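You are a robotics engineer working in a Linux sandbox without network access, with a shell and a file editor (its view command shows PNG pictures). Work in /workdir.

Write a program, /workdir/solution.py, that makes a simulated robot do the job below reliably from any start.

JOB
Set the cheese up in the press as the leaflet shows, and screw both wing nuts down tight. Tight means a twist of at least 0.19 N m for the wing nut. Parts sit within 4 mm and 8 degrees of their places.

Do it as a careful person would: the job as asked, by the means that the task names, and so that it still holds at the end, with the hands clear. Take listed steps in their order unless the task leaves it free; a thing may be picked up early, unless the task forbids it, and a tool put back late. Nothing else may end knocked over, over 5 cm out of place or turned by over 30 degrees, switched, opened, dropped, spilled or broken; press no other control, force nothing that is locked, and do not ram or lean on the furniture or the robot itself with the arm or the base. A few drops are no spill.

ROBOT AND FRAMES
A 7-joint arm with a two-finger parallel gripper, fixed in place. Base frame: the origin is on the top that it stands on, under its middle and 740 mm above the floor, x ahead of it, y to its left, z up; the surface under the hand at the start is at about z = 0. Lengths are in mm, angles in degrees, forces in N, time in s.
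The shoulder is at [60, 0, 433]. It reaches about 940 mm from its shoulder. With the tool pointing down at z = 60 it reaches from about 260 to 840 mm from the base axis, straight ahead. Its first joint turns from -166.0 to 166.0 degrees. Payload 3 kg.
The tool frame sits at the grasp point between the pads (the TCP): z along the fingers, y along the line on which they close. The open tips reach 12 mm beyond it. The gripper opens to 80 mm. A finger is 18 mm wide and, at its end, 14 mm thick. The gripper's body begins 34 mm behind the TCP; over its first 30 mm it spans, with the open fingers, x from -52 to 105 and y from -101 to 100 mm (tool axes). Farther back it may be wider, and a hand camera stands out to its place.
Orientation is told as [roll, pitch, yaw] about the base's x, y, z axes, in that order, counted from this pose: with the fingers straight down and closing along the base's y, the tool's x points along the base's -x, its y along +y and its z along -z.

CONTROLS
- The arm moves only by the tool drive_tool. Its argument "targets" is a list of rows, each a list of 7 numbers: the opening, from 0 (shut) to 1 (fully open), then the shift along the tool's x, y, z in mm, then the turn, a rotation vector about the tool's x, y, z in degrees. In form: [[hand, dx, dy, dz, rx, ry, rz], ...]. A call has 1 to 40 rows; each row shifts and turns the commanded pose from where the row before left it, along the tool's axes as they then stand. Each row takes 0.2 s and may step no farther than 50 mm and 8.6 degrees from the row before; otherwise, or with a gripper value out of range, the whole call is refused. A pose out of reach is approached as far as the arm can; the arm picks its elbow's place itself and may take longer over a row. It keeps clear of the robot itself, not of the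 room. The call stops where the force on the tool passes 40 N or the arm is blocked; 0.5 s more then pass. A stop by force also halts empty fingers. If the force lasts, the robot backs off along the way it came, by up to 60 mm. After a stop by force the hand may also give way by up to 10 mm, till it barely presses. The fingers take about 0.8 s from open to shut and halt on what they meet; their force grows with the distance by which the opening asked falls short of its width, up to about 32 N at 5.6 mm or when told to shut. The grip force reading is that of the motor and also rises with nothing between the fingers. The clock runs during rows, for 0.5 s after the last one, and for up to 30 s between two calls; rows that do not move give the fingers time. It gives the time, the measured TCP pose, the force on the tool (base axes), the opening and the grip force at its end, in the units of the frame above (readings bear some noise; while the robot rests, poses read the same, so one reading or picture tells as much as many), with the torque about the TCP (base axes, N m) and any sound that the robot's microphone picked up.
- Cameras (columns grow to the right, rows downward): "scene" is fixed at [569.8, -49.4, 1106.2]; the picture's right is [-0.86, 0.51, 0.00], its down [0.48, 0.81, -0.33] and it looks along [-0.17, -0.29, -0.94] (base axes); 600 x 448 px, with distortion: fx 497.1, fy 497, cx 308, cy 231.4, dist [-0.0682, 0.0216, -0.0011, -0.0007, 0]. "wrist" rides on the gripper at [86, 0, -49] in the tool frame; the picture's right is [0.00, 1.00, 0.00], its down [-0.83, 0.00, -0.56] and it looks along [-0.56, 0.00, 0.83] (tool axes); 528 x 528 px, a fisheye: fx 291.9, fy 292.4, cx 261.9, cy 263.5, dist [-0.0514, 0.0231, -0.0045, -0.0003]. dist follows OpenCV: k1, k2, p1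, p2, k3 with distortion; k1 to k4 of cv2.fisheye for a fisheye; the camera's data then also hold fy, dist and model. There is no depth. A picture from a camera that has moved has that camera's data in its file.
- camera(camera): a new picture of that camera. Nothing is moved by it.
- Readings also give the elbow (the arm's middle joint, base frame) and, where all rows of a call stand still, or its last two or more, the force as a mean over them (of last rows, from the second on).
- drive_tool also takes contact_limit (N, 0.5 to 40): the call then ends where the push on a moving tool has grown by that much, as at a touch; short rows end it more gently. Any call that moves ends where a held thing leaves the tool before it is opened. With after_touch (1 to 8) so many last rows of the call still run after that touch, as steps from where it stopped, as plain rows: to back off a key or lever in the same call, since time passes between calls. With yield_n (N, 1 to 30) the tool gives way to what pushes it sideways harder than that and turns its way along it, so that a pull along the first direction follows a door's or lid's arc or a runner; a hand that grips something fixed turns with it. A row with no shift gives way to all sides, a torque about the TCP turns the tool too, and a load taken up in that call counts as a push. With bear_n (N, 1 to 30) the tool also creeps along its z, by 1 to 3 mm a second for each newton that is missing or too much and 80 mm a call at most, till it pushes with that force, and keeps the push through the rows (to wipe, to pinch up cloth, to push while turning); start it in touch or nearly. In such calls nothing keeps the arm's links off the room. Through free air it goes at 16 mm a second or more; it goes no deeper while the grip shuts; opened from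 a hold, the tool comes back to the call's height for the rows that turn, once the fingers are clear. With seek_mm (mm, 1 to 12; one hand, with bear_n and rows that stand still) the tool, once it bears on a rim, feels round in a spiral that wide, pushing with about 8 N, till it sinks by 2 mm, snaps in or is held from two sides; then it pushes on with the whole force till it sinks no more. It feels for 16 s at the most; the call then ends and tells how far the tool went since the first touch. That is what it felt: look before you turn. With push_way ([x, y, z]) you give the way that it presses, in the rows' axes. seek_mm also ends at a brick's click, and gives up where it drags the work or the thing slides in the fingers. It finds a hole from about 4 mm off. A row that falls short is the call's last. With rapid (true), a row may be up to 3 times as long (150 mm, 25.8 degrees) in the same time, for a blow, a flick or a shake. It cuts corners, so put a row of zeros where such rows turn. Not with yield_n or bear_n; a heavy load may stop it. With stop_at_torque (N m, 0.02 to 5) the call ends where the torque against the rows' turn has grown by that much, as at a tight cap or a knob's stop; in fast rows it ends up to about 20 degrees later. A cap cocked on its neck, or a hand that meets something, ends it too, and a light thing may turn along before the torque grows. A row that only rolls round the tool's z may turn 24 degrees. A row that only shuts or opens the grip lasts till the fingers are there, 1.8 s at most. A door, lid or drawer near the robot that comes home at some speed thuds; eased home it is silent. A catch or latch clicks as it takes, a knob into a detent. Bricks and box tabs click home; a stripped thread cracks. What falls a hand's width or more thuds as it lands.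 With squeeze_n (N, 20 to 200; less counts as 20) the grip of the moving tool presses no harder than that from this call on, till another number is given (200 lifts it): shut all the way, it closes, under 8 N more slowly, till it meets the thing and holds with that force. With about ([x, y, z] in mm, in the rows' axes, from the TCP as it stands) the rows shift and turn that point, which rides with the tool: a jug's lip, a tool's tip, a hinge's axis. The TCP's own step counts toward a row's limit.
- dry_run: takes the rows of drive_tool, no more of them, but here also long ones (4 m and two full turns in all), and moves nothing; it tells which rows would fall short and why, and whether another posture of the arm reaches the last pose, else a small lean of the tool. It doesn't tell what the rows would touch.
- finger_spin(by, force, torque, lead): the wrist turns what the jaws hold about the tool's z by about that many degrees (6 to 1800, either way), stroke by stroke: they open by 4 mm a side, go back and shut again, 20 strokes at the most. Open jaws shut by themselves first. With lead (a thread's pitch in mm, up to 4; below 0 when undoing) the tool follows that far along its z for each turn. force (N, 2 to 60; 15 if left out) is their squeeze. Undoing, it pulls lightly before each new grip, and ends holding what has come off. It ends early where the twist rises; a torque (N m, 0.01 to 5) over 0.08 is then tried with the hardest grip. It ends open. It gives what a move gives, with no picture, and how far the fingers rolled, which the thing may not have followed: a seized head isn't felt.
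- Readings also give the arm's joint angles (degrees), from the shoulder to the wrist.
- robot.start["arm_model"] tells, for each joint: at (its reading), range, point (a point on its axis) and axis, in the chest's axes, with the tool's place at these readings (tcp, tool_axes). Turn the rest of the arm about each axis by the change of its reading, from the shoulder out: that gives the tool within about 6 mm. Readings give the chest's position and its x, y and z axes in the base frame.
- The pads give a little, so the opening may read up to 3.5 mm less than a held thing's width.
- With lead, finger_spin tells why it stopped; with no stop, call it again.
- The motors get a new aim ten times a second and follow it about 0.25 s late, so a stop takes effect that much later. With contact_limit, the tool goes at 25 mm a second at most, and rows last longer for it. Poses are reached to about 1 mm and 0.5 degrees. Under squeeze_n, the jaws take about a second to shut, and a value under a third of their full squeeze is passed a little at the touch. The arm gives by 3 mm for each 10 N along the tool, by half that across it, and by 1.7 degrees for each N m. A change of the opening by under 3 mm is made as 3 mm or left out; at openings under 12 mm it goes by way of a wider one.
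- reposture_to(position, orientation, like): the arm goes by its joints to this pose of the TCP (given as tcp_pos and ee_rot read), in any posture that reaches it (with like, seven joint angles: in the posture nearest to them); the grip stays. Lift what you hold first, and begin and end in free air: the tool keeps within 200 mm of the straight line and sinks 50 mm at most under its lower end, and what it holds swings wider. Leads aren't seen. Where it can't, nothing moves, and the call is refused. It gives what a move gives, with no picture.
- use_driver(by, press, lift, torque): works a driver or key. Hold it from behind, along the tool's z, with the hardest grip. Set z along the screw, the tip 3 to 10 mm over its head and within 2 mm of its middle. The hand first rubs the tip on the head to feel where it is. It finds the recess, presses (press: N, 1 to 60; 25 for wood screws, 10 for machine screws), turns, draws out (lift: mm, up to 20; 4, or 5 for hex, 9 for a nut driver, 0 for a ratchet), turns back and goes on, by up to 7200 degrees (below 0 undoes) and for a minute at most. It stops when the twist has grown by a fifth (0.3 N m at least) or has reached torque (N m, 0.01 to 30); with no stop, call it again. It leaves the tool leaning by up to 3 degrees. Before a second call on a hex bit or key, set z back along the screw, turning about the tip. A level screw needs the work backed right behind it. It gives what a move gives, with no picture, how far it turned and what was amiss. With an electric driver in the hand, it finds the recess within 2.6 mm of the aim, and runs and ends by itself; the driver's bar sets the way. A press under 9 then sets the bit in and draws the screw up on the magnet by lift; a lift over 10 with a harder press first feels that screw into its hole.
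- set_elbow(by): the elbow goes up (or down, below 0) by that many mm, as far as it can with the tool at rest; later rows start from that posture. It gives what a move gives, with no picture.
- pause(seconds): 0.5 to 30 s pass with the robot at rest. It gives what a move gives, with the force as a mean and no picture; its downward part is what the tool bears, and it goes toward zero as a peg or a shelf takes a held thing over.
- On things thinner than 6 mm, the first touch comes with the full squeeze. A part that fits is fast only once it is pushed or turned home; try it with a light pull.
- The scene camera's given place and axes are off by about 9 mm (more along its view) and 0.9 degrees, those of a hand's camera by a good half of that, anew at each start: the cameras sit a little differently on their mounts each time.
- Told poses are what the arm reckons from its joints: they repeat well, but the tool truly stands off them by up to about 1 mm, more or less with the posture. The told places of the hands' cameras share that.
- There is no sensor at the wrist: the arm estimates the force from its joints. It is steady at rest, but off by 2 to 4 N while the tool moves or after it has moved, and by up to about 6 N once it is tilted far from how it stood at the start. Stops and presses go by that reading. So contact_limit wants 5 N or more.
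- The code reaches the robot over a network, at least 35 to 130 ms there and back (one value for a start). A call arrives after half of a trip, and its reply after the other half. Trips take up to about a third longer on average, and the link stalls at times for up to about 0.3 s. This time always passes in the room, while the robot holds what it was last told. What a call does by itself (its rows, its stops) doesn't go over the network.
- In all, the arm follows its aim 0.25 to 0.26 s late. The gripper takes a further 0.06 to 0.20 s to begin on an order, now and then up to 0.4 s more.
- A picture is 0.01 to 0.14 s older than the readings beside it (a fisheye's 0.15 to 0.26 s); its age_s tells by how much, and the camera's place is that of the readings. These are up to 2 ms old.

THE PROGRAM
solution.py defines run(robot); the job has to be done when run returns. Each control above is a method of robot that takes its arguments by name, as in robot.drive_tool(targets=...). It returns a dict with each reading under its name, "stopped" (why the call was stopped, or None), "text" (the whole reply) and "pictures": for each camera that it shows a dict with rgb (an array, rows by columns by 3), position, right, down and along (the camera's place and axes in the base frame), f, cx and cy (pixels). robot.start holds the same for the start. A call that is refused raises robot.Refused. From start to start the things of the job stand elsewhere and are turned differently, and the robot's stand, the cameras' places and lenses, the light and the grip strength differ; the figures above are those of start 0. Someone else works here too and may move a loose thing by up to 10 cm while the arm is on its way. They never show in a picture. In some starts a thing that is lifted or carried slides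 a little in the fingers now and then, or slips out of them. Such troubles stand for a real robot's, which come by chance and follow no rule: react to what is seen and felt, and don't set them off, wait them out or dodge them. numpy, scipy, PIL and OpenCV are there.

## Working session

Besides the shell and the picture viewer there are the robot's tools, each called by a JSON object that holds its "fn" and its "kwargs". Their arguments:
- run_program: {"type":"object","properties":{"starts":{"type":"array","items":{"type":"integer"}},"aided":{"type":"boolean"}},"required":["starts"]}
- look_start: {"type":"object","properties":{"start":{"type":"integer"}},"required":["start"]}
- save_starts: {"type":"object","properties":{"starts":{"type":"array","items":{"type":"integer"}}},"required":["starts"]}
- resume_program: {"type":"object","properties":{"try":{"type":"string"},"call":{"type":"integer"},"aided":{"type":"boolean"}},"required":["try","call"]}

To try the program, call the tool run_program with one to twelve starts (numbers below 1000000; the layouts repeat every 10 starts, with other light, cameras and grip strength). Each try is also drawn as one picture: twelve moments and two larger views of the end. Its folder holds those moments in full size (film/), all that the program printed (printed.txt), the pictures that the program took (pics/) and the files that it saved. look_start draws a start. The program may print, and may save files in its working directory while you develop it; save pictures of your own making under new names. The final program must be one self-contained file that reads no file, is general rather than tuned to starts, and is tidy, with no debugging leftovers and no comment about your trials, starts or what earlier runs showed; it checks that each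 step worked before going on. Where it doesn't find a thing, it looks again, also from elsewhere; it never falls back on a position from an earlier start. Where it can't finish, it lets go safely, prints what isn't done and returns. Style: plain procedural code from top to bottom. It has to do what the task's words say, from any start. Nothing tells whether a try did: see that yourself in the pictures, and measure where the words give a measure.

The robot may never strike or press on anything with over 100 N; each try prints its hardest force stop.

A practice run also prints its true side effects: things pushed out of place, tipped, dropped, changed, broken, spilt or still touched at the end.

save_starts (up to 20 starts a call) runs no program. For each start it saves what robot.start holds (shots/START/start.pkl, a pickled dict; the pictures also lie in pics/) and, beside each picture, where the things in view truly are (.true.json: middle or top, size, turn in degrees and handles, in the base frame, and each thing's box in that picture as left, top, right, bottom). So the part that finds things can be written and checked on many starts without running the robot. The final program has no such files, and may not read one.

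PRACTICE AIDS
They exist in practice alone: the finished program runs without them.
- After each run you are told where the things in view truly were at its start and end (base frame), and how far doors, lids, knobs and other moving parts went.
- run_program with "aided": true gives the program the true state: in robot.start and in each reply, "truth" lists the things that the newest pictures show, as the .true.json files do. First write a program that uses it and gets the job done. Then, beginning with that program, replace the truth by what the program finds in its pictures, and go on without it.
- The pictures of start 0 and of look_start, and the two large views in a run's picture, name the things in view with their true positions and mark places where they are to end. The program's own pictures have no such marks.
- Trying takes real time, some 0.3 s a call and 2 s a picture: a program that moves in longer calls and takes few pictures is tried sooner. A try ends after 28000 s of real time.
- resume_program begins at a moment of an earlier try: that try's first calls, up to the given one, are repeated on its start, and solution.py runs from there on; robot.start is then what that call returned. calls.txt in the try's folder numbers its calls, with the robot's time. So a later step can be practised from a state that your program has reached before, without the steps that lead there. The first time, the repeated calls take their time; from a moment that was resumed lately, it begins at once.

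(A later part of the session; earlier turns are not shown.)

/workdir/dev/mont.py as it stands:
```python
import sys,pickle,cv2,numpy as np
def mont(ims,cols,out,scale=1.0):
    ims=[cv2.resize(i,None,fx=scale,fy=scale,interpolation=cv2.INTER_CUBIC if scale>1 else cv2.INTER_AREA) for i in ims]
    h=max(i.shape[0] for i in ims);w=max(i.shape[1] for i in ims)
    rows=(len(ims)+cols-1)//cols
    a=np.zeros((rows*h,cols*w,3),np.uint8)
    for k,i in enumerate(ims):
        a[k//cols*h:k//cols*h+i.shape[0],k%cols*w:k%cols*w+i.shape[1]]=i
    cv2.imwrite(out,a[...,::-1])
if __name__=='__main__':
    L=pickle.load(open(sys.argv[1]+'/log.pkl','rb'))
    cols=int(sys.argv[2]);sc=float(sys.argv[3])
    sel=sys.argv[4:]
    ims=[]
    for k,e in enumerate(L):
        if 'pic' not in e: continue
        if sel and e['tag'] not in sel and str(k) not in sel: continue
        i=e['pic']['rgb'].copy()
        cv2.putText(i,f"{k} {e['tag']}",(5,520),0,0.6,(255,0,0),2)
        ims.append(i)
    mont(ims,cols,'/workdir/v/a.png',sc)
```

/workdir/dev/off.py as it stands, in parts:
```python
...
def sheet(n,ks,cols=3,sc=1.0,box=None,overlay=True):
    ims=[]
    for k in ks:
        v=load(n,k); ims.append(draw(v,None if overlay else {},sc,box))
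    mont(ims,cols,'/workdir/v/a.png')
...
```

{"fn": "run_program", "kwargs": {"starts": [10,11,12,13,14,15,16,17,18,19], "aided": true}}

```text
start 10: the program ran to its end; ended at 42 s after 31 calls; force stops 0; side effects: none; picture: runs/018_start10/film.png
truly, at the start (base frame, mm): press base middle [350.0, -434.0, 110.0], turned 138.0 degrees; whey pan middle [513.0, -597.0, 10.0], turned 135.0 degrees; cheese mould middle [595.0, -418.0, 43.0], turned 157.0 degrees; wooden follower middle [725.0, -504.0, 30.0], turned 139.0 degrees; press bar middle [54.0, -272.0, 12.0], turned 149.0 degrees; press spring middle [266.0, -186.0, 28.0], turned 127.0 degrees; press spring middle [217.0, -123.0, 28.0], turned 127.0 degrees; wing nut middle [320.0, -151.0, 24.0], turned 127.0 degrees; wing nut middle [266.0, -79.0, 24.0], turned 127.0 degrees; peg board middle [265.0, -136.0, 10.0], turned 127.0 degrees; small farm cheese middle [-148.0, -361.0, 22.0], turned 135.0 degrees
truly, at the end (base frame, mm): press base middle [350.0, -434.0, 110.0], turned 138.0 degrees; whey pan middle [513.0, -597.0, 10.0], turned 135.0 degrees; cheese mould middle [595.0, -418.0, 43.0], turned 157.0 degrees; wooden follower middle [725.0, -504.0, 30.0], turned 139.0 degrees; press bar middle [54.0, -272.0, 12.0], turned 149.0 degrees; press spring middle [266.0, -186.0, 28.0], turned 127.0 degrees; press spring middle [217.0, -123.0, 28.0], turned 127.0 degrees; wing nut middle [320.0, -151.0, 24.0], turned 127.0 degrees; wing nut middle [266.0, -79.0, 24.0], turned 127.0 degrees; small farm cheese middle [-148.0, -361.0, 22.0], turned 135.0 degrees; peg board middle [265.0, -136.0, 10.0], turned 127.0 degrees; small farm cheese middle [-219.0, -248.0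, 22.0], turned 135.0 degrees
start: t=0.0 p=[146.4, -367.7, 305.2] rot=[0.0, 0.0, 0.1] F=[0.0, 0.0, 0.0] T=[0.0, 0.0, 0.0] gap=79.9 gf=0.0 q=[-76.0, -17.4, -0.8, 158.5, -0.4, 38.9, -76.6] 
cal: t=3.2 p=[392.0, -417.3, 319.7] rot=[0.0, 0.1, -42.0] F=[0.4, 1.8, -0.8] T=[-0.12, -0.06, -0.12] gap=79.9 gf=0.0 q=[-57.4, 6.0, 6.0, 128.8, -0.9, 45.4, -8.9] 
cal: t=7.3 p=[379.8, -460.7, 299.8] rot=[-0.1, 0.1, -131.8] F=[-0.1, 1.4, -2.0] T=[-0.12, -0.02, -0.04] gap=79.9 gf=0.0 q=[-51.0, 12.1, -4.3, 123.8, 1.4, 44.4, 75.6] 
cal: t=13.6 p=[333.9, -392.9, 290.1] rot=[-0.2, 0.0, 48.0] F=[0.0, 0.5, 0.4] T=[0.06, -0.13, 0.03] gap=79.9 gf=0.1 q=[-57.6, 1.0, 2.4, 140.8, 0.0, 38.1, -103.1] 
cal: t=17.6 p=[284.3, -402.1, 289.5] rot=[0.0, 0.0, 127.9] F=[0.1, 2.3, 0.7] T=[-0.14, -0.06, -0.2] gap=79.9 gf=0.2 q=[-58.3, -1.7, -2.5, 144.2, -0.1, 37.4, -188.7] 
press p=[ 350.88 -434.26    0.  ] rpy=[  0.     0.   137.94] 0.8359456635318704 mount p=[-4.54 -1.45 -4.8 ] rpy=[-0.03 -0.16  0.22]
pan: t=25.4 p=[483.0, -557.5, 220.3] rot=[-0.1, -15.0, -52.8] F=[0.0, 2.9, -1.2] T=[-0.3, -0.09, -0.05] gap=79.9 gf=0.0 q=[-52.1, 36.0, -0.7, 104.3, 0.7, 24.6, -0.4] 
mould: t=27.8 p=[594.2, -418.0, 220.4] rot=[0.0, -0.1, -37.9] F=[-1.3, 0.4, 0.2] T=[-0.05, -0.12, -0.11] gap=79.9 gf=0.0 q=[-38.1, 37.2, 0.1, 96.9, -0.1, 45.9, -0.1] 
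follower: t=30.4 p=[617.9, -423.0, 189.7] rot=[-0.2, -14.8, -37.0] F=[-0.8, 2.5, -0.3] T=[-0.2, -0.12, -0.17] gap=79.9 gf=0.2 q=[-37.2, 39.6, 0.0, 103.3, -0.5, 22.3, 0.2] 
      swing 4 [-38.68  19.83  13.69 152.07 151.77  -9.76  35.67] -> [-40.5  19.7  17.3 153.1 144.7  -9.8  44.4] 36.0
board: t=36.0 p=[264.9, -136.1, 130.0] rot=[-0.1, -0.1, 146.3] F=[0.8, 1.3, 0.1] T=[-0.02, -0.06, -0.09] gap=79.9 gf=0.2 q=[-40.5, 19.7, 17.3, 153.1, 144.7, -9.8, 44.4] 
bar: t=39.8 p=[53.3, -272.0, 130.0] rot=[-0.1, 0.0, 88.5] F=[0.0, 1.8, -0.6] T=[-0.12, 0.06, -0.03] gap=79.9 gf=0.1 q=[-101.1, 22.3, 18.1, 147.8, 148.2, -12.7, 38.4]

start 11: the program ran to its end; ended at 40 s after 30 calls; force stops 0; side effects: none; picture: runs/018_start11/film.png
truly, at the start (base frame, mm): press base middle [353.0, -415.0, 110.0], turned 137.0 degrees; whey pan middle [513.0, -597.0, 10.0], turned 135.0 degrees; cheese mould middle [574.0, -359.0, 43.0], turned 140.0 degrees; wooden follower middle [700.0, -544.0, 30.0], turned 156.0 degrees; press bar middle [95.0, -241.0, 12.0], turned 144.0 degrees; press spring middle [304.0, -162.0, 28.0], turned 149.0 degrees; press spring middle [235.0, -121.0, 28.0], turned 149.0 degrees; wing nut middle [342.0, -109.0, 24.0], turned 149.0 degrees; wing nut middle [264.0, -63.0, 24.0], turned 149.0 degrees; peg board middle [285.0, -116.0, 10.0], turned 149.0 degrees
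truly, at the end (base frame, mm): press base middle [353.0, -415.0, 110.0], turned 137.0 degrees; whey pan middle [513.0, -597.0, 10.0], turned 135.0 degrees; cheese mould middle [574.0, -359.0, 43.0], turned 140.0 degrees; wooden follower middle [700.0, -544.0, 30.0], turned 156.0 degrees; press bar middle [95.0, -241.0, 12.0], turned 144.0 degrees; press spring middle [304.0, -162.0, 28.0], turned 149.0 degrees; press spring middle [235.0, -121.0, 28.0], turned 149.0 degrees; wing nut middle [342.0, -109.0, 24.0], turned 149.0 degrees; wing nut middle [264.0, -63.0, 24.0], turned 149.0 degrees; peg board middle [285.0, -116.0, 10.0], turned 149.0 degrees; small farm cheese middle [-148.0, -361.0, 22.0], turned 135.0 degrees; small farm cheese middle [-219.0, -248.0, 22.0], turned 135.0 degrees
start: t=0.0 p=[472.0, -112.8, 337.2] rot=[0.0, 0.0, 0.0] F=[0.0, 0.0, 0.0] T=[0.0, 0.0, 0.0] gap=80.0 gf=0.1 q=[9.3, -14.0, -25.0, 148.0, -8.3, 45.1, -9.2] 
cal: t=2.5 p=[394.9, -399.7, 319.4] rot=[0.0, -0.2, -42.8] F=[0.5, 0.2, 0.1] T=[0.09, -0.05, 0.11] gap=80.0 gf=0.1 q=[-47.0, 4.1, -3.0, 131.4, 0.3, 44.4, -7.5] 
cal: t=6.3 p=[382.1, -442.4, 300.0] rot=[0.0, 0.0, -133.1] F=[0.1, -0.8, -2.2] T=[0.15, 0.13, 0.01] gap=80.0 gf=0.0 q=[-49.3, 10.0, -4.7, 126.7, 1.1, 43.3, 78.3] 
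cal: t=12.5 p=[337.4, -373.5, 289.9] rot=[-0.1, -0.1, 47.0] F=[-0.2, -1.3, -0.6] T=[0.36, -0.05, -0.11] gap=80.0 gf=0.1 q=[-52.9, -1.0, -0.5, 143.4, 0.1, 37.5, -100.5] 
cal: t=16.4 p=[288.5, -382.0, 289.9] rot=[-0.1, 0.2, 127.0] F=[2.0, 0.3, -1.6] T=[0.0, 0.05, 0.03] gap=80.0 gf=0.0 q=[-51.9, -4.1, -7.4, 147.1, -0.6, 36.8, -185.7] 
press p=[ 352.75 -415.16    0.  ] rpy=[  0.     0.   137.02] 0.8307045215562566 mount p=[0.57 0.97 0.55] rpy=[-0.52 -0.15  0.3 ]
pan: t=23.9 p=[483.2, -557.6, 220.6] rot=[0.1, -15.1, -52.6] F=[0.7, 0.1, -0.8] T=[-0.05, 0.02, 0.23] gap=80.0 gf=0.0 q=[-51.4, 36.0, -1.5, 104.3, 2.1, 24.6, -1.7] 
mould: t=26.2 p=[574.2, -358.6, 220.6] rot=[-0.4, -0.1, -34.8] F=[-0.2, -1.5, 1.6] T=[0.09, -0.06, 0.15] gap=80.0 gf=0.1 q=[-34.3, 29.5, -0.5, 110.2, -0.2, 40.2, 0.2] 
follower: t=28.6 p=[592.7, -453.3, 190.0] rot=[0.2, -14.8, -40.3] F=[-0.7, 0.6, -1.0] T=[-0.08, -0.19, -0.01] gap=80.0 gf=0.1 q=[-40.1, 39.5, -0.3, 103.5, 1.0, 22.2, -0.9] 
      swing 4 [-33.25  20.51  14.16 150.69 152.11 -10.58  34.8 ] -> [-34.7  20.3  17.8 152.  144.3 -10.6  44.4] 34.0
board: t=34.0 p=[285.2, -115.9, 130.1] rot=[0.1, 0.0, 152.9] F=[-0.1, -1.9, 0.0] T=[0.26, 0.0, 0.01] gap=80.0 gf=0.1 q=[-34.7, 20.3, 17.8, 152.0, 144.3, -10.6, 44.4] 
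bar: t=37.3 p=[94.6, -241.2, 130.4] rot=[0.1, -0.1, 98.1] F=[-0.5, 0.5, -0.9] T=[0.11, -0.01, 0.09] gap=80.0 gf=0.1 q=[-87.6, 19.5, 15.8, 153.2, 146.7, -9.6, 42.3]

start 12: the program ran to its end; ended at 41 s after 29 calls; force stops 0; side effects: none; picture: runs/018_start12/film.png
truly, at the start (base frame, mm): press base middle [547.0, -70.0, 110.0], turned 170.0 degrees; whey pan middle [787.0, -68.0, 10.0], turned 180.0 degrees; cheese mould middle [709.0, 156.0, 43.0], turned 174.0 degrees; wooden follower middle [905.0, 133.0, 30.0], turned -159.0 degrees; press bar middle [224.0, -162.0, 12.0], turned 169.0 degrees; press spring middle [330.0, 64.0, 28.0], turned -163.0 degrees; press spring middle [253.0, 41.0, 28.0], turned -163.0 degrees; wing nut middle [316.0, 128.0, 24.0], turned -163.0 degrees; wing nut middle [229.0, 102.0, 24.0], turned -163.0 degrees; peg board middle [283.0, 82.0, 10.0], turned -163.0 degrees
truly, at the end (base frame, mm): press base middle [547.0, -70.0, 110.0], turned 170.0 degrees; whey pan middle [787.0, -68.0, 10.0], turned 180.0 degrees; cheese mould middle [709.0, 156.0, 43.0], turned 174.0 degrees; wooden follower middle [905.0, 133.0, 30.0], turned -159.0 degrees; press bar middle [224.0, -162.0, 12.0], turned 169.0 degrees; press spring middle [330.0, 64.0, 28.0], turned -163.0 degrees; press spring middle [253.0, 41.0, 28.0], turned -163.0 degrees; wing nut middle [316.0, 128.0, 24.0], turned -163.0 degrees; wing nut middle [229.0, 102.0, 24.0], turned -163.0 degrees; small farm cheese middle [150.0, -360.0, 22.0], turned 180.0 degrees; peg board middle [283.0, 82.0, 10.0], turned -163.0 degrees; small farm cheese middle [20.0, -330.0, 22.0], turned 180.0 degrees
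start: t=0.0 p=[513.9, -107.4, 329.3] rot=[0.0, 0.0, 0.0] F=[0.0, 0.0, 0.0] T=[0.0, 0.0, 0.0] gap=80.1 gf=0.1 q=[32.9, -7.8, -46.3, 141.3, -8.1, 44.4, -7.4] 
cal: t=2.1 p=[573.5, -34.2, 319.9] rot=[-0.1, 0.1, -10.1] F=[-1.4, -1.8, 0.3] T=[0.11, -0.29, -0.07] gap=80.1 gf=0.1 q=[-3.1, 3.1, -0.7, 132.5, -0.1, 44.5, 6.4] 
cal: t=6.3 p=[586.6, -76.7, 300.1] rot=[-0.1, -0.1, -100.1] F=[-2.0, -0.6, 0.7] T=[0.09, -0.36, -0.03] gap=80.1 gf=0.0 q=[-7.4, 7.8, -0.9, 129.8, 0.1, 42.5, 91.8] 
cal: t=12.6 p=[510.9, -43.7, 290.5] rot=[-0.1, -0.1, 79.8] F=[-0.2, -1.1, -0.9] T=[0.17, -0.01, -0.11] gap=80.1 gf=0.1 q=[-9.2, -2.9, 3.6, 145.6, 0.5, 37.1, -85.7] 
cal: t=16.7 p=[474.8, -77.4, 289.7] rot=[0.2, -0.1, 160.0] F=[-0.4, 0.5, -0.9] T=[-0.04, -0.19, -0.15] gap=80.1 gf=0.1 q=[-6.6, -7.6, -4.1, 151.2, -1.2, 36.6, -169.7] 
press p=[547.04 -68.59   0.  ] rpy=[  0.     0.   170.78] 0.8335089567966281 mount p=[ 1.44 -1.02  3.77] rpy=[-0.06  0.09  0.02]
pan: t=23.1 p=[757.3, -65.1, 220.2] rot=[0.1, -14.8, -5.3] F=[-3.6, 0.7, 1.4] T=[-0.02, -0.45, 0.02] gap=80.1 gf=0.0 q=[-4.8, 36.1, -0.6, 104.0, 1.0, 25.1, -0.7] 
mould: t=25.7 p=[708.2, 157.2, 220.2] rot=[-0.1, 0.0, 13.6] F=[-2.1, -0.1, -0.4] T=[0.07, -0.22, -0.19] gap=80.1 gf=0.0 q=[13.4, 35.5, 0.3, 99.9, -0.4, 44.7, 0.2] 
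follower: t=28.4 p=[751.6, 108.5, 189.8] rot=[0.1, -14.9, 8.9] F=[-3.2, 1.4, 1.3] T=[-0.21, -0.45, -0.13] gap=80.1 gf=0.0 q=[9.6, 39.5, -0.7, 103.4, 1.2, 22.1, -0.9] 
board: t=34.0 p=[282.9, 82.4, 130.5] rot=[0.2, 0.0, -160.0] F=[-2.9, 1.0, -0.2] T=[-0.01, -0.39, -0.1] gap=80.1 gf=0.0 q=[16.1, 18.7, 15.1, 154.6, 145.5, -8.8, 44.6] 
bar: t=38.0 p=[223.7, -161.5, 129.7] rot=[-0.2, -0.1, 135.2] F=[-1.5, 0.3, 0.5] T=[-0.04, -0.31, -0.13] gap=80.1 gf=0.0 q=[-48.1, 18.2, 14.7, 156.0, 145.3, -7.7, 45.0]

start 13: the program ran to its end; ended at 44 s after 32 calls; force stops 0; side effects: none; picture: runs/018_start13/film.png
truly, at the start (base frame, mm): press base middle [431.0, -332.0, 110.0], turned 131.0 degrees; whey pan middle [568.0, -568.0, 10.0], turned 154.0 degrees; cheese mould middle [666.0, -304.0, 43.0], turned 132.0 degrees; wooden follower middle [739.0, -449.0, 30.0], turned 139.0 degrees; press bar middle [172.0, -186.0, 12.0], turned 108.0 degrees; press spring middle [340.0, -95.0, 28.0], turned 146.0 degrees; press spring middle [274.0, -50.0, 28.0], turned 146.0 degrees; wing nut middle [380.0, -44.0, 24.0], turned 146.0 degrees; wing nut middle [306.0, 7.0, 24.0], turned 146.0 degrees; peg board middle [324.0, -47.0, 10.0], turned 146.0 degrees
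truly, at the end (base frame, mm): press base middle [431.0, -332.0, 110.0], turned 131.0 degrees; whey pan middle [568.0, -568.0, 10.0], turned 154.0 degrees; cheese mould middle [666.0, -304.0, 43.0], turned 132.0 degrees; wooden follower middle [739.0, -449.0, 30.0], turned 139.0 degrees; press bar middle [172.0, -186.0, 12.0], turned 108.0 degrees; press spring middle [340.0, -95.0, 28.0], turned 146.0 degrees; press spring middle [274.0, -50.0, 28.0], turned 146.0 degrees; wing nut middle [380.0, -44.0, 24.0], turned 146.0 degrees; wing nut middle [306.0, 7.0, 24.0], turned 146.0 degrees; peg board middle [324.0, -47.0, 10.0], turned 146.0 degrees; small farm cheese middle [-78.0, -290.0, 22.0], turned 135.0 degrees; small farm cheese middle [-148.0, -177.0, 22.0], turned 135.0 degrees
start: t=0.0 p=[454.6, -307.3, 264.3] rot=[0.0, 0.0, 0.1] F=[0.0, 0.0, 0.0] T=[0.0, 0.0, 0.0] gap=80.0 gf=0.2 q=[-37.4, 7.3, -0.5, 137.2, 0.1, 35.5, -38.1] 
cal: t=3.2 p=[474.7, -321.4, 320.1] rot=[-0.1, 0.0, -49.0] F=[-1.7, 0.9, -1.2] T=[-0.25, -0.05, 0.03] gap=80.0 gf=0.1 q=[-35.3, 4.6, -2.5, 130.6, 0.2, 44.8, 11.1] 
cal: t=7.2 p=[457.2, -362.3, 299.4] rot=[-0.1, 0.0, -139.2] F=[-1.7, 1.5, 0.2] T=[-0.13, -0.05, 0.16] gap=80.0 gf=0.1 q=[-39.1, 8.6, -3.3, 128.7, 0.8, 42.7, 96.2] 
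cal: t=13.5 p=[419.6, -288.9, 290.0] rot=[-0.1, 0.1, 40.9] F=[0.3, 0.8, -0.8] T=[-0.14, 0.12, 0.06] gap=80.0 gf=0.0 q=[-40.0, -1.7, 1.3, 144.1, -0.1, 37.4, -79.6] 
cal: t=17.5 p=[369.6, -291.8, 289.9] rot=[-0.2, -0.1, 121.1] F=[-0.1, 0.0, -0.7] T=[0.11, 0.05, 0.04] gap=80.0 gf=0.0 q=[-37.3, -7.1, -6.2, 150.6, -1.0, 36.5, -163.7] 
press p=[ 430.94 -331.77    0.  ] rpy=[  0.     0.   130.77] 0.8659043659043659 mount p=[ 2.85 -0.2  -8.99] rpy=[-0.32  0.75  0.05]
pan: t=25.1 p=[526.2, -521.9, 160.5] rot=[0.1, -14.8, -48.2] F=[0.2, -1.3, 0.3] T=[0.14, 0.11, 0.09] gap=80.0 gf=0.1 q=[-46.9, 43.1, -1.3, 102.3, 2.4, 19.8, -1.7] 
mould: t=29.6 p=[666.0, -304.9, 220.4] rot=[0.0, 0.0, -26.8] F=[-0.7, 0.7, -1.7] T=[-0.07, 0.1, -0.04] gap=80.0 gf=0.1 q=[-26.5, 37.2, -0.3, 96.8, 0.3, 46.1, -0.1] 
follower: t=33.0 p=[643.7, -386.3, 189.3] rot=[-0.1, -14.9, -33.6] F=[-1.8, -1.9, 0.5] T=[0.17, -0.11, 0.15] gap=80.0 gf=0.1 q=[-32.7, 39.5, -0.8, 103.5, 0.8, 22.1, -0.4] 
board: t=38.6 p=[324.0, -47.1, 129.4] rot=[0.1, -0.1, 170.0] F=[0.7, -1.2, -0.8] T=[0.2, 0.1, -0.02] gap=80.0 gf=0.0 q=[-18.0, 22.0, 15.9, 148.1, 150.9, -12.3, 35.3] 
bar: t=41.8 p=[171.4, -185.5, 129.4] rot=[-0.1, 0.2, 121.2] F=[-1.0, -0.4, -2.2] T=[0.05, -0.02, 0.08] gap=80.0 gf=0.0 q=[-58.7, 17.3, 9.5, 157.3, 152.7, -6.1, 36.4]

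start 14: the program ran to its end; ended at 40 s after 29 calls; force stops 0; side effects: none; picture: runs/018_start14/film.png
truly, at the start (base frame, mm): press base middle [347.0, -440.0, 110.0], turned 126.0 degrees; whey pan middle [524.0, -646.0, 10.0], turned 122.0 degrees; cheese mould middle [594.0, -377.0, 43.0], turned 127.0 degrees; wooden follower middle [700.0, -557.0, 30.0], turned 119.0 degrees; press bar middle [90.0, -274.0, 12.0], turned 145.0 degrees; press spring middle [285.0, -176.0, 28.0], turned 153.0 degrees; press spring middle [214.0, -139.0, 28.0], turned 153.0 degrees; wing nut middle [319.0, -120.0, 24.0], turned 153.0 degrees; wing nut middle [239.0, -79.0, 24.0], turned 153.0 degrees
truly, at the end (base frame, mm): press base middle [347.0, -440.0, 110.0], turned 126.0 degrees; whey pan middle [524.0, -646.0, 10.0], turned 122.0 degrees; cheese mould middle [594.0, -377.0, 43.0], turned 127.0 degrees; wooden follower middle [700.0, -557.0, 30.0], turned 119.0 degrees; press bar middle [90.0, -274.0, 12.0], turned 145.0 degrees; press spring middle [285.0, -176.0, 28.0], turned 153.0 degrees; press spring middle [214.0, -139.0, 28.0], turned 153.0 degrees; wing nut middle [319.0, -120.0, 24.0], turned 153.0 degrees; wing nut middle [239.0, -79.0, 24.0], turned 153.0 degrees; peg board middle [263.0, -131.0, 10.0], turned 153.0 degrees; small farm cheese middle [-148.0, -361.0, 22.0], turned 135.0 degrees; small farm cheese middle [-219.0, -248.0, 22.0], turned 135.0 degrees
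start: t=0.0 p=[236.6, -418.9, 353.9] rot=[-0.1, 0.0, 0.1] F=[0.0, 0.0, 0.0] T=[0.0, 0.0, 0.0] gap=79.9 gf=0.0 q=[-66.7, -9.9, -0.5, 142.2, -0.1, 47.6, -67.1] 
cal: t=2.4 p=[391.0, -432.7, 320.1] rot=[-0.1, 0.1, -54.1] F=[-0.2, 0.0, 0.2] T=[-0.26, 0.12, -0.02] gap=79.9 gf=0.0 q=[-51.1, 7.7, -1.4, 126.5, 0.2, 46.0, 1.4] 
cal: t=6.5 p=[370.4, -472.9, 300.0] rot=[-0.1, 0.1, -143.9] F=[0.8, 0.4, 1.0] T=[0.08, 0.18, -0.05] gap=79.9 gf=0.1 q=[-53.6, 12.7, -3.2, 122.7, 1.2, 44.7, 86.3] 
cal: t=12.7 p=[340.1, -395.8, 289.6] rot=[-0.1, -0.1, 36.2] F=[1.8, 0.0, 0.7] T=[0.09, 0.19, 0.09] gap=79.9 gf=0.1 q=[-60.0, 1.9, 5.3, 139.7, -0.2, 38.3, -90.8] 
cal: t=16.8 p=[289.8, -395.0, 289.8] rot=[-0.1, 0.0, 115.9] F=[1.0, 0.4, 0.3] T=[-0.06, 0.17, 0.04] gap=79.9 gf=0.0 q=[-60.5, -2.2, 0.6, 144.8, 0.1, 37.4, -175.9] 
press p=[ 347.27 -440.28    0.  ] rpy=[  0.     0.   126.33] 0.8595744680851064 mount p=[ 2.29 -0.76  4.14] rpy=[-1.11 -0.39  0.13]
pan: t=23.2 p=[468.1, -568.1, 219.7] rot=[0.0, -14.8, -54.3] F=[0.6, 0.4, 0.3] T=[-0.3, 0.26, 0.13] gap=79.9 gf=0.1 q=[-53.5, 36.1, -0.8, 104.2, 1.1, 24.9, -0.8] 
mould: t=25.9 p=[594.6, -376.6, 220.4] rot=[0.0, -0.1, -35.4] F=[0.1, 0.4, 1.3] T=[-0.04, 0.01, 0.02] gap=79.9 gf=0.2 q=[-34.7, 33.4, -0.6, 103.5, 0.4, 42.9, 0.0] 
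follower: t=28.4 p=[587.6, -459.4, 189.7] rot=[-0.1, -14.8, -41.1] F=[1.5, 0.1, 0.4] T=[-0.11, 0.31, -0.02] gap=79.9 gf=0.2 q=[-40.8, 39.5, -0.2, 103.5, 0.1, 22.1, 0.0] 
      swing 4 [-37.19  19.45  13.28 152.9  151.51  -9.23  36.37] -> [-38.3  19.2  16.3 154.2 144.2  -9.2  45.5] 34.0
board: t=34.0 p=[262.6, -131.0, 130.0] rot=[0.0, -0.1, 147.1] F=[0.2, 0.1, 0.5] T=[0.07, 0.0, 0.04] gap=79.9 gf=0.0 q=[-38.3, 19.2, 16.3, 154.2, 144.2, -9.2, 45.5] 
bar: t=37.6 p=[89.7, -274.6, 130.3] rot=[0.1, 0.0, 96.3] F=[1.7, -0.2, 0.3] T=[0.07, 0.13, -0.15] gap=79.9 gf=0.1 q=[-93.8, 22.6, 18.8, 147.3, 147.0, -13.4, 39.6]

start 15: the program ran to its end; ended at 43 s after 31 calls; force stops 0; side effects: none; picture: runs/018_start15/film.png
truly, at the start (base frame, mm): press base middle [563.0, -152.0, 110.0], turned -178.0 degrees; whey pan middle [784.0, -169.0, 10.0], turned 177.0 degrees; cheese mould middle [670.0, 44.0, 43.0], turned -177.0 degrees; wooden follower middle [876.0, 12.0, 30.0], turned 170.0 degrees; press bar middle [219.0, -184.0, 12.0], turned -175.0 degrees; press spring middle [359.0, -9.0, 28.0], turned -165.0 degrees; press spring middle [282.0, -30.0, 28.0], turned -165.0 degrees; wing nut middle [347.0, 55.0, 24.0], turned -165.0 degrees; wing nut middle [260.0, 32.0, 24.0], turned -165.0 degrees; small farm cheese middle [150.0, -460.0, 22.0], turned 180.0 degrees; small farm cheese middle [20.0, -430.0, 22.0], turned 180.0 degrees
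truly, at the end (base frame, mm): press base middle [563.0, -152.0, 110.0], turned -178.0 degrees; whey pan middle [784.0, -169.0, 10.0], turned 177.0 degrees; cheese mould middle [670.0, 44.0, 43.0], turned -177.0 degrees; wooden follower middle [876.0, 12.0, 30.0], turned 170.0 degrees; press bar middle [219.0, -184.0, 12.0], turned -175.0 degrees; press spring middle [359.0, -9.0, 28.0], turned -165.0 degrees; press spring middle [282.0, -30.0, 28.0], turned -165.0 degrees; wing nut middle [347.0, 55.0, 24.0], turned -165.0 degrees; wing nut middle [260.0, 32.0, 24.0], turned -165.0 degrees; peg board middle [313.0, 10.0, 10.0], turned -165.0 degrees; small farm cheese middle [150.0, -460.0, 22.0], turned 180.0 degrees; small farm cheese middle [20.0, -430.0, 22.0], turned 180.0 degrees
start: t=0.0 p=[291.5, -372.6, 283.1] rot=[0.0, 0.0, 0.0] F=[0.0, 0.0, 0.0] T=[0.0, 0.0, 0.0] gap=80.0 gf=0.0 q=[-58.0, -4.1, -0.2, 148.5, 0.0, 35.6, -58.1] 
cal: t=3.3 p=[582.2, -110.4, 319.7] rot=[0.1, 0.0, 1.8] F=[-1.9, -1.2, 0.6] T=[0.25, -0.38, 0.08] gap=80.0 gf=0.2 q=[-16.1, 6.0, 4.1, 128.8, -0.5, 45.2, -13.4] 
cal: t=7.4 p=[603.3, -150.7, 299.8] rot=[-0.2, 0.1, -88.2] F=[-0.1, 0.1, -1.1] T=[0.06, -0.08, 0.09] gap=80.0 gf=0.0 q=[-14.9, 12.5, -0.6, 123.1, 0.2, 44.6, 72.6] 
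cal: t=13.8 p=[522.5, -133.7, 289.9] rot=[-0.2, -0.1, 92.0] F=[-0.2, -1.2, 0.2] T=[0.38, -0.01, -0.11] gap=80.0 gf=0.1 q=[-18.8, 1.4, 2.6, 140.3, 0.2, 38.2, -108.3] 
cal: t=18.0 p=[493.4, -174.7, 290.1] rot=[-0.1, 0.1, 172.2] F=[0.5, 0.4, 0.6] T=[0.19, -0.08, -0.09] gap=80.0 gf=0.0 q=[-21.4, -0.7, -0.6, 142.9, 0.1, 37.6, -194.3] 
press p=[ 563.28 -151.81    0.  ] rpy=[   0.      0.   -177.87] 0.848643006263048 mount p=[ 6.25 -1.11 -4.82] rpy=[-0.27 -0.12  0.59]
pan: t=26.0 p=[741.7, -158.7, 220.4] rot=[0.1, -15.2, -13.1] F=[-2.5, -0.7, -0.4] T=[0.2, -0.18, 0.01] gap=80.0 gf=0.1 q=[-12.5, 36.0, -0.6, 104.4, 1.2, 24.4, -0.8] 
mould: t=28.6 p=[669.5, 44.2, 220.1] rot=[-0.3, -0.2, 4.1] F=[-1.6, -1.4, 0.4] T=[0.3, -0.25, -0.15] gap=80.0 gf=0.1 q=[4.1, 27.4, 0.1, 114.0, -0.6, 38.4, 0.5] 
follower: t=31.1 p=[759.4, 10.4, 189.8] rot=[0.0, -14.7, 0.7] F=[-0.9, -0.1, -0.9] T=[0.06, -0.01, -0.01] gap=80.0 gf=0.1 q=[1.4, 39.5, -0.6, 103.4, 0.8, 22.3, -0.3] 
      swing 4 [ -3.73  20.48  14.2  150.7  152.14 -10.61  34.8 ] -> [ -5.6  20.   18.9 152.7 141.7 -10.4  47.8] 36.7
board: t=36.7 p=[312.6, 10.1, 130.2] rot=[0.0, 0.2, -177.7] F=[-0.9, -1.3, 0.5] T=[0.17, -0.15, 0.17] gap=80.0 gf=0.1 q=[-5.6, 20.0, 18.9, 152.7, 141.7, -10.4, 47.8] 
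      swing 4 [-53.84  19.56  13.45 152.61 151.62  -9.45  36.08] -> [-55.7  19.5  17.4 153.7 143.6  -9.6  45.9] 40.2
bar: t=40.2 p=[219.3, -184.3, 129.4] rot=[-0.1, -0.2, 130.8] F=[-1.1, -2.0, -0.4] T=[0.31, -0.05, 0.15] gap=80.0 gf=0.0 q=[-55.7, 19.5, 17.4, 153.7, 143.6, -9.6, 45.9]

start 16: the program ran to its end; ended at 44 s after 31 calls; force stops 0; side effects: none; picture: runs/018_start16/film.png
truly, at the start (base frame, mm): press base middle [547.0, -128.0, 110.0], turned -174.0 degrees; whey pan middle [817.0, -141.0, 10.0], turned -145.0 degrees; cheese mould middle [665.0, 85.0, 43.0], turned -151.0 degrees; wooden follower middle [850.0, 38.0, 30.0], turned 161.0 degrees; press bar middle [216.0, -175.0, 12.0], turned 162.0 degrees; press spring middle [366.0, 69.0, 28.0], turned -176.0 degrees; press spring middle [287.0, 63.0, 28.0], turned -176.0 degrees; wing nut middle [367.0, 134.0, 24.0], turned -176.0 degrees; wing nut middle [277.0, 127.0, 24.0], turned -176.0 degrees; small farm cheese middle [150.0, -410.0, 22.0], turned 180.0 degrees; leaflet middle [719.0, -402.0, 133.0], turned 180.0 degrees
truly, at the end (base frame, mm): press base middle [547.0, -128.0, 110.0], turned -174.0 degrees; whey pan middle [817.0, -141.0, 10.0], turned -145.0 degrees; cheese mould middle [665.0, 85.0, 43.0], turned -151.0 degrees; wooden follower middle [850.0, 38.0, 30.0], turned 161.0 degrees; press bar middle [216.0, -175.0, 12.0], turned 162.0 degrees; press spring middle [366.0, 69.0, 28.0], turned -176.0 degrees; press spring middle [287.0, 63.0, 28.0], turned -176.0 degrees; wing nut middle [367.0, 134.0, 24.0], turned -176.0 degrees; wing nut middle [277.0, 127.0, 24.0], turned -176.0 degrees; small farm cheese middle [150.0, -410.0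, 22.0], turned 180.0 degrees; small farm cheese middle [20.0, -380.0, 22.0], turned 180.0 degrees; peg board middle [324.0, 96.0, 10.0], turned -176.0 degrees
start: t=0.0 p=[402.9, -270.3, 269.7] rot=[0.0, 0.0, -0.1] F=[0.0, 0.0, 0.0] T=[0.0, 0.0, 0.0] gap=79.9 gf=0.1 q=[-36.7, -2.5, -1.5, 149.2, -0.1, 33.3, -38.1] 
      swing 4 [ -9.72   2.4    0.   133.49   0.    44.1  -15.73] -> [-21.9   2.4  12.  133.6  -0.6  43.9 -15.2] 3.4
cal: t=3.4 p=[562.2, -87.0, 319.7] rot=[0.0, -0.1, 5.8] F=[0.2, 1.2, -1.3] T=[0.0, 0.04, -0.02] gap=79.9 gf=0.1 q=[-21.9, 2.4, 12.0, 133.6, -0.6, 43.9, -15.2] 
cal: t=8.1 p=[586.1, -123.8, 300.3] rot=[0.2, 0.3, -83.9] F=[2.1, 0.8, -1.8] T=[0.0, 0.31, -0.16] gap=79.9 gf=0.0 q=[-18.0, 8.9, 4.7, 128.2, -0.6, 42.8, 71.0] 
cal: t=14.2 p=[505.3, -112.6, 290.3] rot=[0.1, -0.1, 95.9] F=[4.1, 0.3, -2.2] T=[0.03, 0.45, -0.13] gap=79.9 gf=0.1 q=[-18.4, -1.8, 4.2, 144.3, 0.3, 37.7, -110.4] 
cal: t=18.2 p=[479.3, -154.9, 289.8] rot=[-0.3, 0.1, 176.0] F=[0.7, 0.9, -3.0] T=[-0.07, 0.26, -0.16] gap=79.9 gf=0.2 q=[-18.1, -3.7, -2.3, 146.6, 0.3, 37.1, -196.6] 
press p=[ 546.46 -128.29    0.  ] rpy=[   0.      0.   -174.29] 0.8777660695468915 mount p=[-5.57 -0.31  0.65] rpy=[-0.09  0.17  0.24]
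pan: t=25.9 p=[748.7, -128.0, 219.9] rot=[-0.2, -15.1, -10.3] F=[0.6, 1.5, -1.6] T=[-0.1, -0.03, -0.09] gap=79.9 gf=0.1 q=[-9.6, 36.1, -0.9, 104.2, 0.9, 24.5, -0.7] 
mould: t=29.1 p=[665.0, 83.9, 219.9] rot=[0.0, 0.1, 7.8] F=[1.9, -0.1, -2.8] T=[0.14, 0.17, -0.12] gap=79.9 gf=0.0 q=[7.7, 27.4, 0.1, 113.9, -0.1, 38.7, 0.2] 
follower: t=31.4 p=[759.7, 32.1, 189.7] rot=[0.0, -14.5, 3.0] F=[1.3, 1.1, 0.3] T=[-0.01, 0.2, -0.22] gap=79.9 gf=0.1 q=[3.6, 39.6, -0.9, 103.1, 1.5, 22.8, -1.4] 
      swing 4 [ 11.26  23.08  15.69 145.4  153.41 -13.7   31.69] -> [  7.4  23.3  21.4 146.6 144.6 -14.2  41.7] 37.7
board: t=37.7 p=[324.5, 96.1, 129.8] rot=[-0.1, -0.1, -160.0] F=[1.4, -0.7, -3.0] T=[0.16, 0.33, -0.1] gap=79.9 gf=0.0 q=[7.4, 23.3, 21.4, 146.6, 144.6, -14.2, 41.7] 
bar: t=41.3 p=[216.5, -175.3, 129.9] rot=[0.1, 0.1, 131.7] F=[1.7, -0.1, -3.0] T=[0.09, 0.25, -0.13] gap=79.9 gf=0.1 q=[-51.3, 18.7, 13.2, 154.6, 148.8, -8.3, 40.5]

start 17: the program ran to its end; ended at 46 s after 31 calls; force stops 0; side effects: none; picture: runs/018_start17/film.png
truly, at the start (base frame, mm): press base middle [541.0, -78.0, 110.0], turned -178.0 degrees; whey pan middle [813.0, -90.0, 10.0], turned 159.0 degrees; cheese mould middle [683.0, 132.0, 43.0], turned -170.0 degrees; wooden follower middle [899.0, 144.0, 30.0], turned 180.0 degrees; press bar middle [249.0, -173.0, 12.0], turned -177.0 degrees; press spring middle [387.0, 94.0, 28.0], turned -180.0 degrees; press spring middle [307.0, 94.0, 28.0], turned -180.0 degrees; wing nut middle [392.0, 159.0, 24.0], turned -180.0 degrees; wing nut middle [302.0, 159.0, 24.0], turned -180.0 degrees; peg board middle [347.0, 124.0, 10.0], turned -180.0 degrees
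truly, at the end (base frame, mm): press base middle [541.0, -78.0, 110.0], turned -178.0 degrees; whey pan middle [813.0, -90.0, 10.0], turned 159.0 degrees; cheese mould middle [683.0, 132.0, 43.0], turned -170.0 degrees; wooden follower middle [899.0, 144.0, 30.0], turned 180.0 degrees; press bar middle [249.0, -173.0, 12.0], turned -177.0 degrees; press spring middle [387.0, 94.0, 28.0], turned -180.0 degrees; press spring middle [307.0, 94.0, 28.0], turned -180.0 degrees; wing nut middle [392.0, 159.0, 24.0], turned -180.0 degrees; wing nut middle [302.0, 159.0, 24.0], turned -180.0 degrees; small farm cheese middle [150.0, -360.0, 22.0], turned 180.0 degrees; small farm cheese middle [20.0, -330.0, 22.0], turned 180.0 degrees; peg board middle [347.0, 124.0, 10.0], turned -180.0 degrees
start: t=0.0 p=[443.7, -115.0, 317.3] rot=[0.0, 0.2, 0.0] F=[0.0, 0.0, 0.0] T=[0.0, 0.0, 0.0] gap=79.9 gf=0.0 q=[6.2, -16.1, -23.8, 153.6, -9.7, 41.8, -9.5] 
cal: t=3.0 p=[559.3, -37.6, 320.4] rot=[-0.1, 0.2, 2.0] F=[0.2, -0.6, -0.6] T=[0.04, 0.03, -0.09] gap=79.9 gf=0.0 q=[-1.6, 1.0, -2.7, 135.2, -0.1, 44.0, -6.2] 
cal: t=7.8 p=[580.9, -77.1, 300.0] rot=[-0.1, 0.2, -88.2] F=[-0.8, 0.2, 0.3] T=[-0.11, 0.01, -0.07] gap=79.9 gf=0.0 q=[-6.8, 7.0, -1.6, 130.9, 0.5, 42.3, 79.3] 
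cal: t=14.0 p=[500.3, -59.2, 290.6] rot=[0.0, -0.2, 91.8] F=[0.4, -0.7, 0.5] T=[0.14, 0.04, 0.0] gap=79.9 gf=0.1 q=[-8.1, -4.2, 0.4, 147.1, 0.4, 37.1, -99.8] 
cal: t=18.0 p=[471.6, -100.6, 289.9] rot=[0.0, 0.1, 172.1] F=[0.1, -0.1, 0.6] T=[0.08, 0.24, -0.06] gap=79.9 gf=0.0 q=[-11.1, -7.4, -2.7, 151.0, -0.6, 36.3, -185.4] 
press p=[539.4  -78.78   0.  ] rpy=[   0.      0.   -178.38] 0.8375262054507338 mount p=[-0.77 -1.77 -2.66] rpy=[-0.53  0.58 -0.28]
pan: t=24.5 p=[754.7, -83.3, 219.8] rot=[0.1, -15.0, -6.9] F=[0.0, 0.0, 0.2] T=[-0.08, 0.12, -0.01] gap=79.9 gf=0.0 q=[-6.2, 36.0, -0.7, 104.3, 1.1, 24.6, -0.7] 
mould: t=27.7 p=[683.8, 130.3, 219.9] rot=[0.0, 0.0, 12.0] F=[-0.1, 1.2, 0.4] T=[-0.16, 0.02, -0.07] gap=79.9 gf=0.1 q=[11.3, 31.1, 0.6, 107.7, -0.5, 41.3, 0.2] 
follower: t=30.3 p=[750.3, 117.2, 189.5] rot=[-0.1, -14.6, 9.9] F=[-0.3, 1.0, 1.3] T=[-0.17, 0.08, -0.11] gap=79.9 gf=0.0 q=[9.7, 39.6, 0.0, 103.2, -0.1, 22.6, -0.2] 
board: t=36.6 p=[347.2, 124.2, 130.1] rot=[0.0, 0.3, -156.6] F=[-0.2, -0.7, -1.0] T=[0.1, -0.01, -0.02] gap=79.9 gf=0.0 q=[10.2, 26.2, 20.5, 140.2, 148.6, -17.2, 35.5] 
      swing 4 [-48.88  20.77  14.42 150.12 152.3  -10.94  34.38] -> [-51.4  20.8  18.7 151.2 145.1 -11.3  43.1] 43.3
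bar: t=43.3 p=[249.0, -172.8, 130.4] rot=[-0.1, -0.2, 137.4] F=[1.0, -0.1, 0.2] T=[0.01, 0.18, -0.11] gap=79.9 gf=0.0 q=[-51.4, 20.8, 18.7, 151.2, 145.1, -11.3, 43.1]

start 18: the program ran to its end; ended at 43 s after 32 calls; force stops 0; side effects: none; picture: runs/018_start18/film.png
truly, at the start (base frame, mm): press base middle [568.0, 49.0, 110.0], turned 178.0 degrees; whey pan middle [805.0, 27.0, 10.0], turned -172.0 degrees; cheese mould middle [695.0, 235.0, 43.0], turned 159.0 degrees; wooden follower middle [888.0, 230.0, 30.0], turned -168.0 degrees; press bar middle [246.0, -97.0, 12.0], turned 170.0 degrees; press spring middle [328.0, 147.0, 28.0], turned -157.0 degrees; press spring middle [255.0, 116.0, 28.0], turned -157.0 degrees; wing nut middle [307.0, 209.0, 24.0], turned -157.0 degrees; wing nut middle [224.0, 173.0, 24.0], turned -157.0 degrees; peg board middle [280.0, 159.0, 10.0], turned -157.0 degrees
truly, at the end (base frame, mm): press base middle [568.0, 49.0, 110.0], turned 178.0 degrees; whey pan middle [805.0, 27.0, 10.0], turned -172.0 degrees; cheese mould middle [695.0, 235.0, 43.0], turned 159.0 degrees; wooden follower middle [888.0, 230.0, 30.0], turned -168.0 degrees; press bar middle [246.0, -97.0, 12.0], turned 170.0 degrees; press spring middle [328.0, 147.0, 28.0], turned -157.0 degrees; press spring middle [255.0, 116.0, 28.0], turned -157.0 degrees; wing nut middle [307.0, 209.0, 24.0], turned -157.0 degrees; wing nut middle [224.0, 173.0, 24.0], turned -157.0 degrees; small farm cheese middle [150.0, -260.0, 22.0], turned 180.0 degrees; small farm cheese middle [20.0, -230.0, 22.0], turned 180.0 degrees; peg board middle [280.0, 159.0, 10.0], turned -157.0 degrees
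start: t=0.0 p=[281.4, 395.4, 267.5] rot=[0.0, 0.0, 0.0] F=[0.0, 0.0, 0.0] T=[0.0, 0.0, 0.0] gap=80.0 gf=0.0 q=[60.8, 0.3, 0.0, 146.2, 0.0, 33.6, 60.8] 
cal: t=4.2 p=[589.3, 89.2, 320.5] rot=[0.2, 0.0, -2.1] F=[2.2, 0.7, 0.5] T=[-0.07, 0.33, -0.03] gap=80.0 gf=0.1 q=[13.9, 6.4, -4.4, 128.1, 1.0, 45.4, 10.9] 
cal: t=8.8 p=[607.7, 47.3, 299.7] rot=[-0.1, -0.1, -92.0] F=[0.4, 0.2, -0.5] T=[-0.06, 0.21, 0.0] gap=80.0 gf=0.1 q=[5.5, 10.4, -0.6, 126.2, 0.0, 43.6, 97.0] 
      swing 4 [  8.52   0.29  -0.   141.63   0.    38.08 -79.47] -> [ -1.1   0.2   9.6 141.9  -0.2  37.6 -79.3] 14.8
cal: t=14.8 p=[528.5, 70.0, 289.7] rot=[-0.3, 0.0, 88.0] F=[1.6, 0.2, -0.2] T=[-0.01, 0.29, -0.03] gap=80.0 gf=0.1 q=[-1.1, 0.2, 9.6, 141.9, -0.2, 37.6, -79.3] 
cal: t=18.7 p=[497.8, 31.4, 289.6] rot=[0.0, 0.2, 168.0] F=[0.6, 0.6, 1.4] T=[-0.06, 0.15, -0.08] gap=80.0 gf=0.2 q=[-0.7, -5.0, 4.9, 148.3, 0.6, 36.5, -164.3] 
press p=[568.71  48.27   0.  ] rpy=[  0.     0.   177.52] 0.8933474128827877 mount p=[2.3  3.09 0.82] rpy=[-0.53  0.2  -0.62]
pan: t=25.7 p=[759.8, 25.2, 220.5] rot=[0.0, -14.9, 2.1] F=[0.4, 0.9, 0.3] T=[-0.12, 0.03, -0.13] gap=80.0 gf=0.1 q=[2.3, 36.1, -0.3, 104.1, 0.3, 24.9, -0.2] 
mould: t=29.1 p=[694.6, 235.5, 219.8] rot=[0.0, -0.1, 20.4] F=[0.7, -1.4, -0.6] T=[0.08, 0.03, -0.04] gap=80.0 gf=0.1 q=[20.4, 37.0, -0.1, 97.3, 0.0, 45.7, 0.0] 
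follower: t=31.6 p=[734.0, 187.0, 189.6] rot=[0.1, -14.9, 15.5] F=[1.4, 1.6, -0.7] T=[-0.21, 0.17, -0.06] gap=80.0 gf=0.0 q=[16.4, 39.5, -0.9, 103.6, 1.6, 22.0, -1.1] 
      swing 4 [ 27.89  22.14  15.3  147.24 153.04 -12.67  32.65] -> [ 26.1  22.   19.2 148.6 145.1 -12.4  42.2] 37.0
board: t=37.0 p=[279.7, 159.2, 129.7] rot=[0.0, 0.2, -144.1] F=[1.6, 1.0, 0.9] T=[-0.09, 0.18, -0.1] gap=80.0 gf=0.0 q=[26.1, 22.0, 19.2, 148.6, 145.1, -12.4, 42.2] 
bar: t=40.4 p=[250.1, -99.4, 130.0] rot=[0.0, 0.2, 152.4] F=[0.4, -1.4, -1.4] T=[0.19, 0.14, 0.03] gap=80.0 gf=0.0 q=[-26.2, 16.7, 10.6, 158.7, 147.0, -5.6, 44.4]

start 19: the program ran to its end; ended at 47 s after 33 calls; force stops 0; side effects: none; picture: runs/018_start19/film.png
truly, at the start (base frame, mm): press base middle [541.0, -59.0, 110.0], turned -178.0 degrees; whey pan middle [761.0, -46.0, 10.0], turned 177.0 degrees; cheese mould middle [714.0, 143.0, 43.0], turned 172.0 degrees; wooden follower middle [908.0, -30.0, 30.0], turned 170.0 degrees; press bar middle [228.0, -166.0, 12.0], turned 170.0 degrees; press spring middle [341.0, 23.0, 28.0], turned -170.0 degrees; press spring middle [262.0, 9.0, 28.0], turned -170.0 degrees; wing nut middle [335.0, 88.0, 24.0], turned -170.0 degrees; wing nut middle [246.0, 72.0, 24.0], turned -170.0 degrees; peg board middle [296.0, 46.0, 10.0], turned -170.0 degrees
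truly, at the end (base frame, mm): press base middle [541.0, -59.0, 110.0], turned -178.0 degrees; whey pan middle [761.0, -46.0, 10.0], turned 177.0 degrees; cheese mould middle [714.0, 143.0, 43.0], turned 172.0 degrees; wooden follower middle [908.0, -30.0, 30.0], turned 170.0 degrees; press bar middle [228.0, -166.0, 12.0], turned 170.0 degrees; press spring middle [341.0, 23.0, 28.0], turned -170.0 degrees; press spring middle [262.0, 9.0, 28.0], turned -170.0 degrees; wing nut middle [335.0, 88.0, 24.0], turned -170.0 degrees; wing nut middle [246.0, 72.0, 24.0], turned -170.0 degrees; small farm cheese middle [150.0, -360.0, 22.0], turned 180.0 degrees; peg board middle [296.0, 46.0, 10.0], turned -170.0 degrees; small farm cheese middle [20.0, -330.0, 22.0], turned 180.0 degrees
start: t=0.0 p=[481.2, 62.5, 270.5] rot=[0.0, 0.0, 0.0] F=[0.0, 0.0, 0.0] T=[0.0, 0.0, 0.0] gap=80.0 gf=0.1 q=[5.7, -4.2, 2.8, 151.2, 0.4, 33.1, 8.2] 
cal: t=2.9 p=[558.8, -17.6, 320.1] rot=[-0.1, 0.0, 2.0] F=[-2.9, -2.0, 0.0] T=[0.1, -0.43, -0.02] gap=80.0 gf=0.1 q=[1.0, 0.7, -3.0, 135.6, -0.1, 43.7, -4.0] 
cal: t=7.0 p=[580.6, -57.0, 300.1] rot=[-0.1, 0.2, -87.9] F=[-1.5, -1.2, -0.5] T=[0.21, -0.22, -0.02] gap=80.0 gf=0.0 q=[-5.5, 6.6, -0.8, 131.5, 0.4, 42.0, 81.3] 
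cal: t=13.2 p=[499.7, -39.5, 290.1] rot=[-0.1, -0.1, 92.0] F=[-0.4, -1.1, -1.2] T=[0.06, -0.07, -0.16] gap=80.0 gf=0.0 q=[-5.9, -4.6, 0.7, 147.8, 0.4, 36.8, -97.5] 
cal: t=18.0 p=[471.2, -81.1, 289.9] rot=[0.0, 0.1, 172.1] F=[-2.2, -1.1, -2.3] T=[0.05, -0.18, 0.07] gap=80.0 gf=0.1 q=[-9.3, -8.1, -1.9, 151.8, -0.5, 36.2, -182.8] 
press p=[541.64 -58.7    0.  ] rpy=[   0.      0.   -177.86] 0.8780231335436383 mount p=[-2.46  5.34 -3.82] rpy=[-0.2   0.07  0.14]
pan: t=25.6 p=[759.2, -45.8, 190.0] rot=[-0.1, 0.1, -3.8] F=[-2.0, -1.6, 1.2] T=[0.17, -0.31, -0.14] gap=80.0 gf=0.1 q=[-2.6, 43.9, -1.4, 89.9, 1.2, 46.3, -0.5] 
mould: t=28.2 p=[714.4, 143.7, 220.1] rot=[0.0, 0.0, 12.0] F=[-2.3, -1.2, -0.5] T=[0.19, -0.38, -0.04] gap=80.0 gf=0.1 q=[11.9, 35.9, 0.5, 99.2, -0.4, 44.9, 0.6] 
follower: t=30.7 p=[759.4, -24.9, 220.5] rot=[0.4, -14.8, -2.0] F=[-2.8, -0.9, -1.0] T=[0.09, -0.5, -0.07] gap=80.0 gf=0.1 q=[-2.1, 36.0, 0.1, 104.2, 0.7, 25.0, -0.7] 
      swing 4 [  6.71  19.3   13.27 153.13 151.5   -9.14  36.43] -> [  4.4  19.1  18.1 154.7 141.8  -9.3  48.7] 40.9
board: t=40.9 p=[296.0, 46.6, 130.3] rot=[-0.1, -0.2, -169.2] F=[-2.4, -1.8, -1.2] T=[0.22, -0.34, -0.04] gap=80.0 gf=0.0 q=[4.4, 19.1, 18.1, 154.7, 141.8, -9.3, 48.7] 
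      swing 4 [-48.32  18.91  12.88 153.95 151.27  -8.63  37.02] -> [-50.8  18.8  17.4 155.3 142.2  -8.6  47.9] 44.4
bar: t=44.4 p=[227.8, -166.7, 129.6] rot=[-0.2, -0.2, 135.3] F=[-1.5, 0.5, 0.0] T=[0.02, -0.11, -0.01] gap=80.0 gf=0.1 q=[-50.8, 18.8, 17.4, 155.3, 142.2, -8.6, 47.9]
```

```bash
ls /workdir/runs
```

```text
002_start1
003_start9
004_start9
005_start7
006_start7
007_start7
008_start7
009_start7
010_start7
011_start7
012_start7
013_start7
014_start7
015_start7
016_start7
017_start7
018_start10
018_start11
018_start12
018_start13
018_start14
018_start15
018_start16
018_start17
018_start18
018_start19
```

```bash
cd /workdir/dev; python3 -c "
from off import *
sheet('/workdir/runs/018_start13',range(9),cols=3,overlay=False)
"
```

```text
(no output)
```

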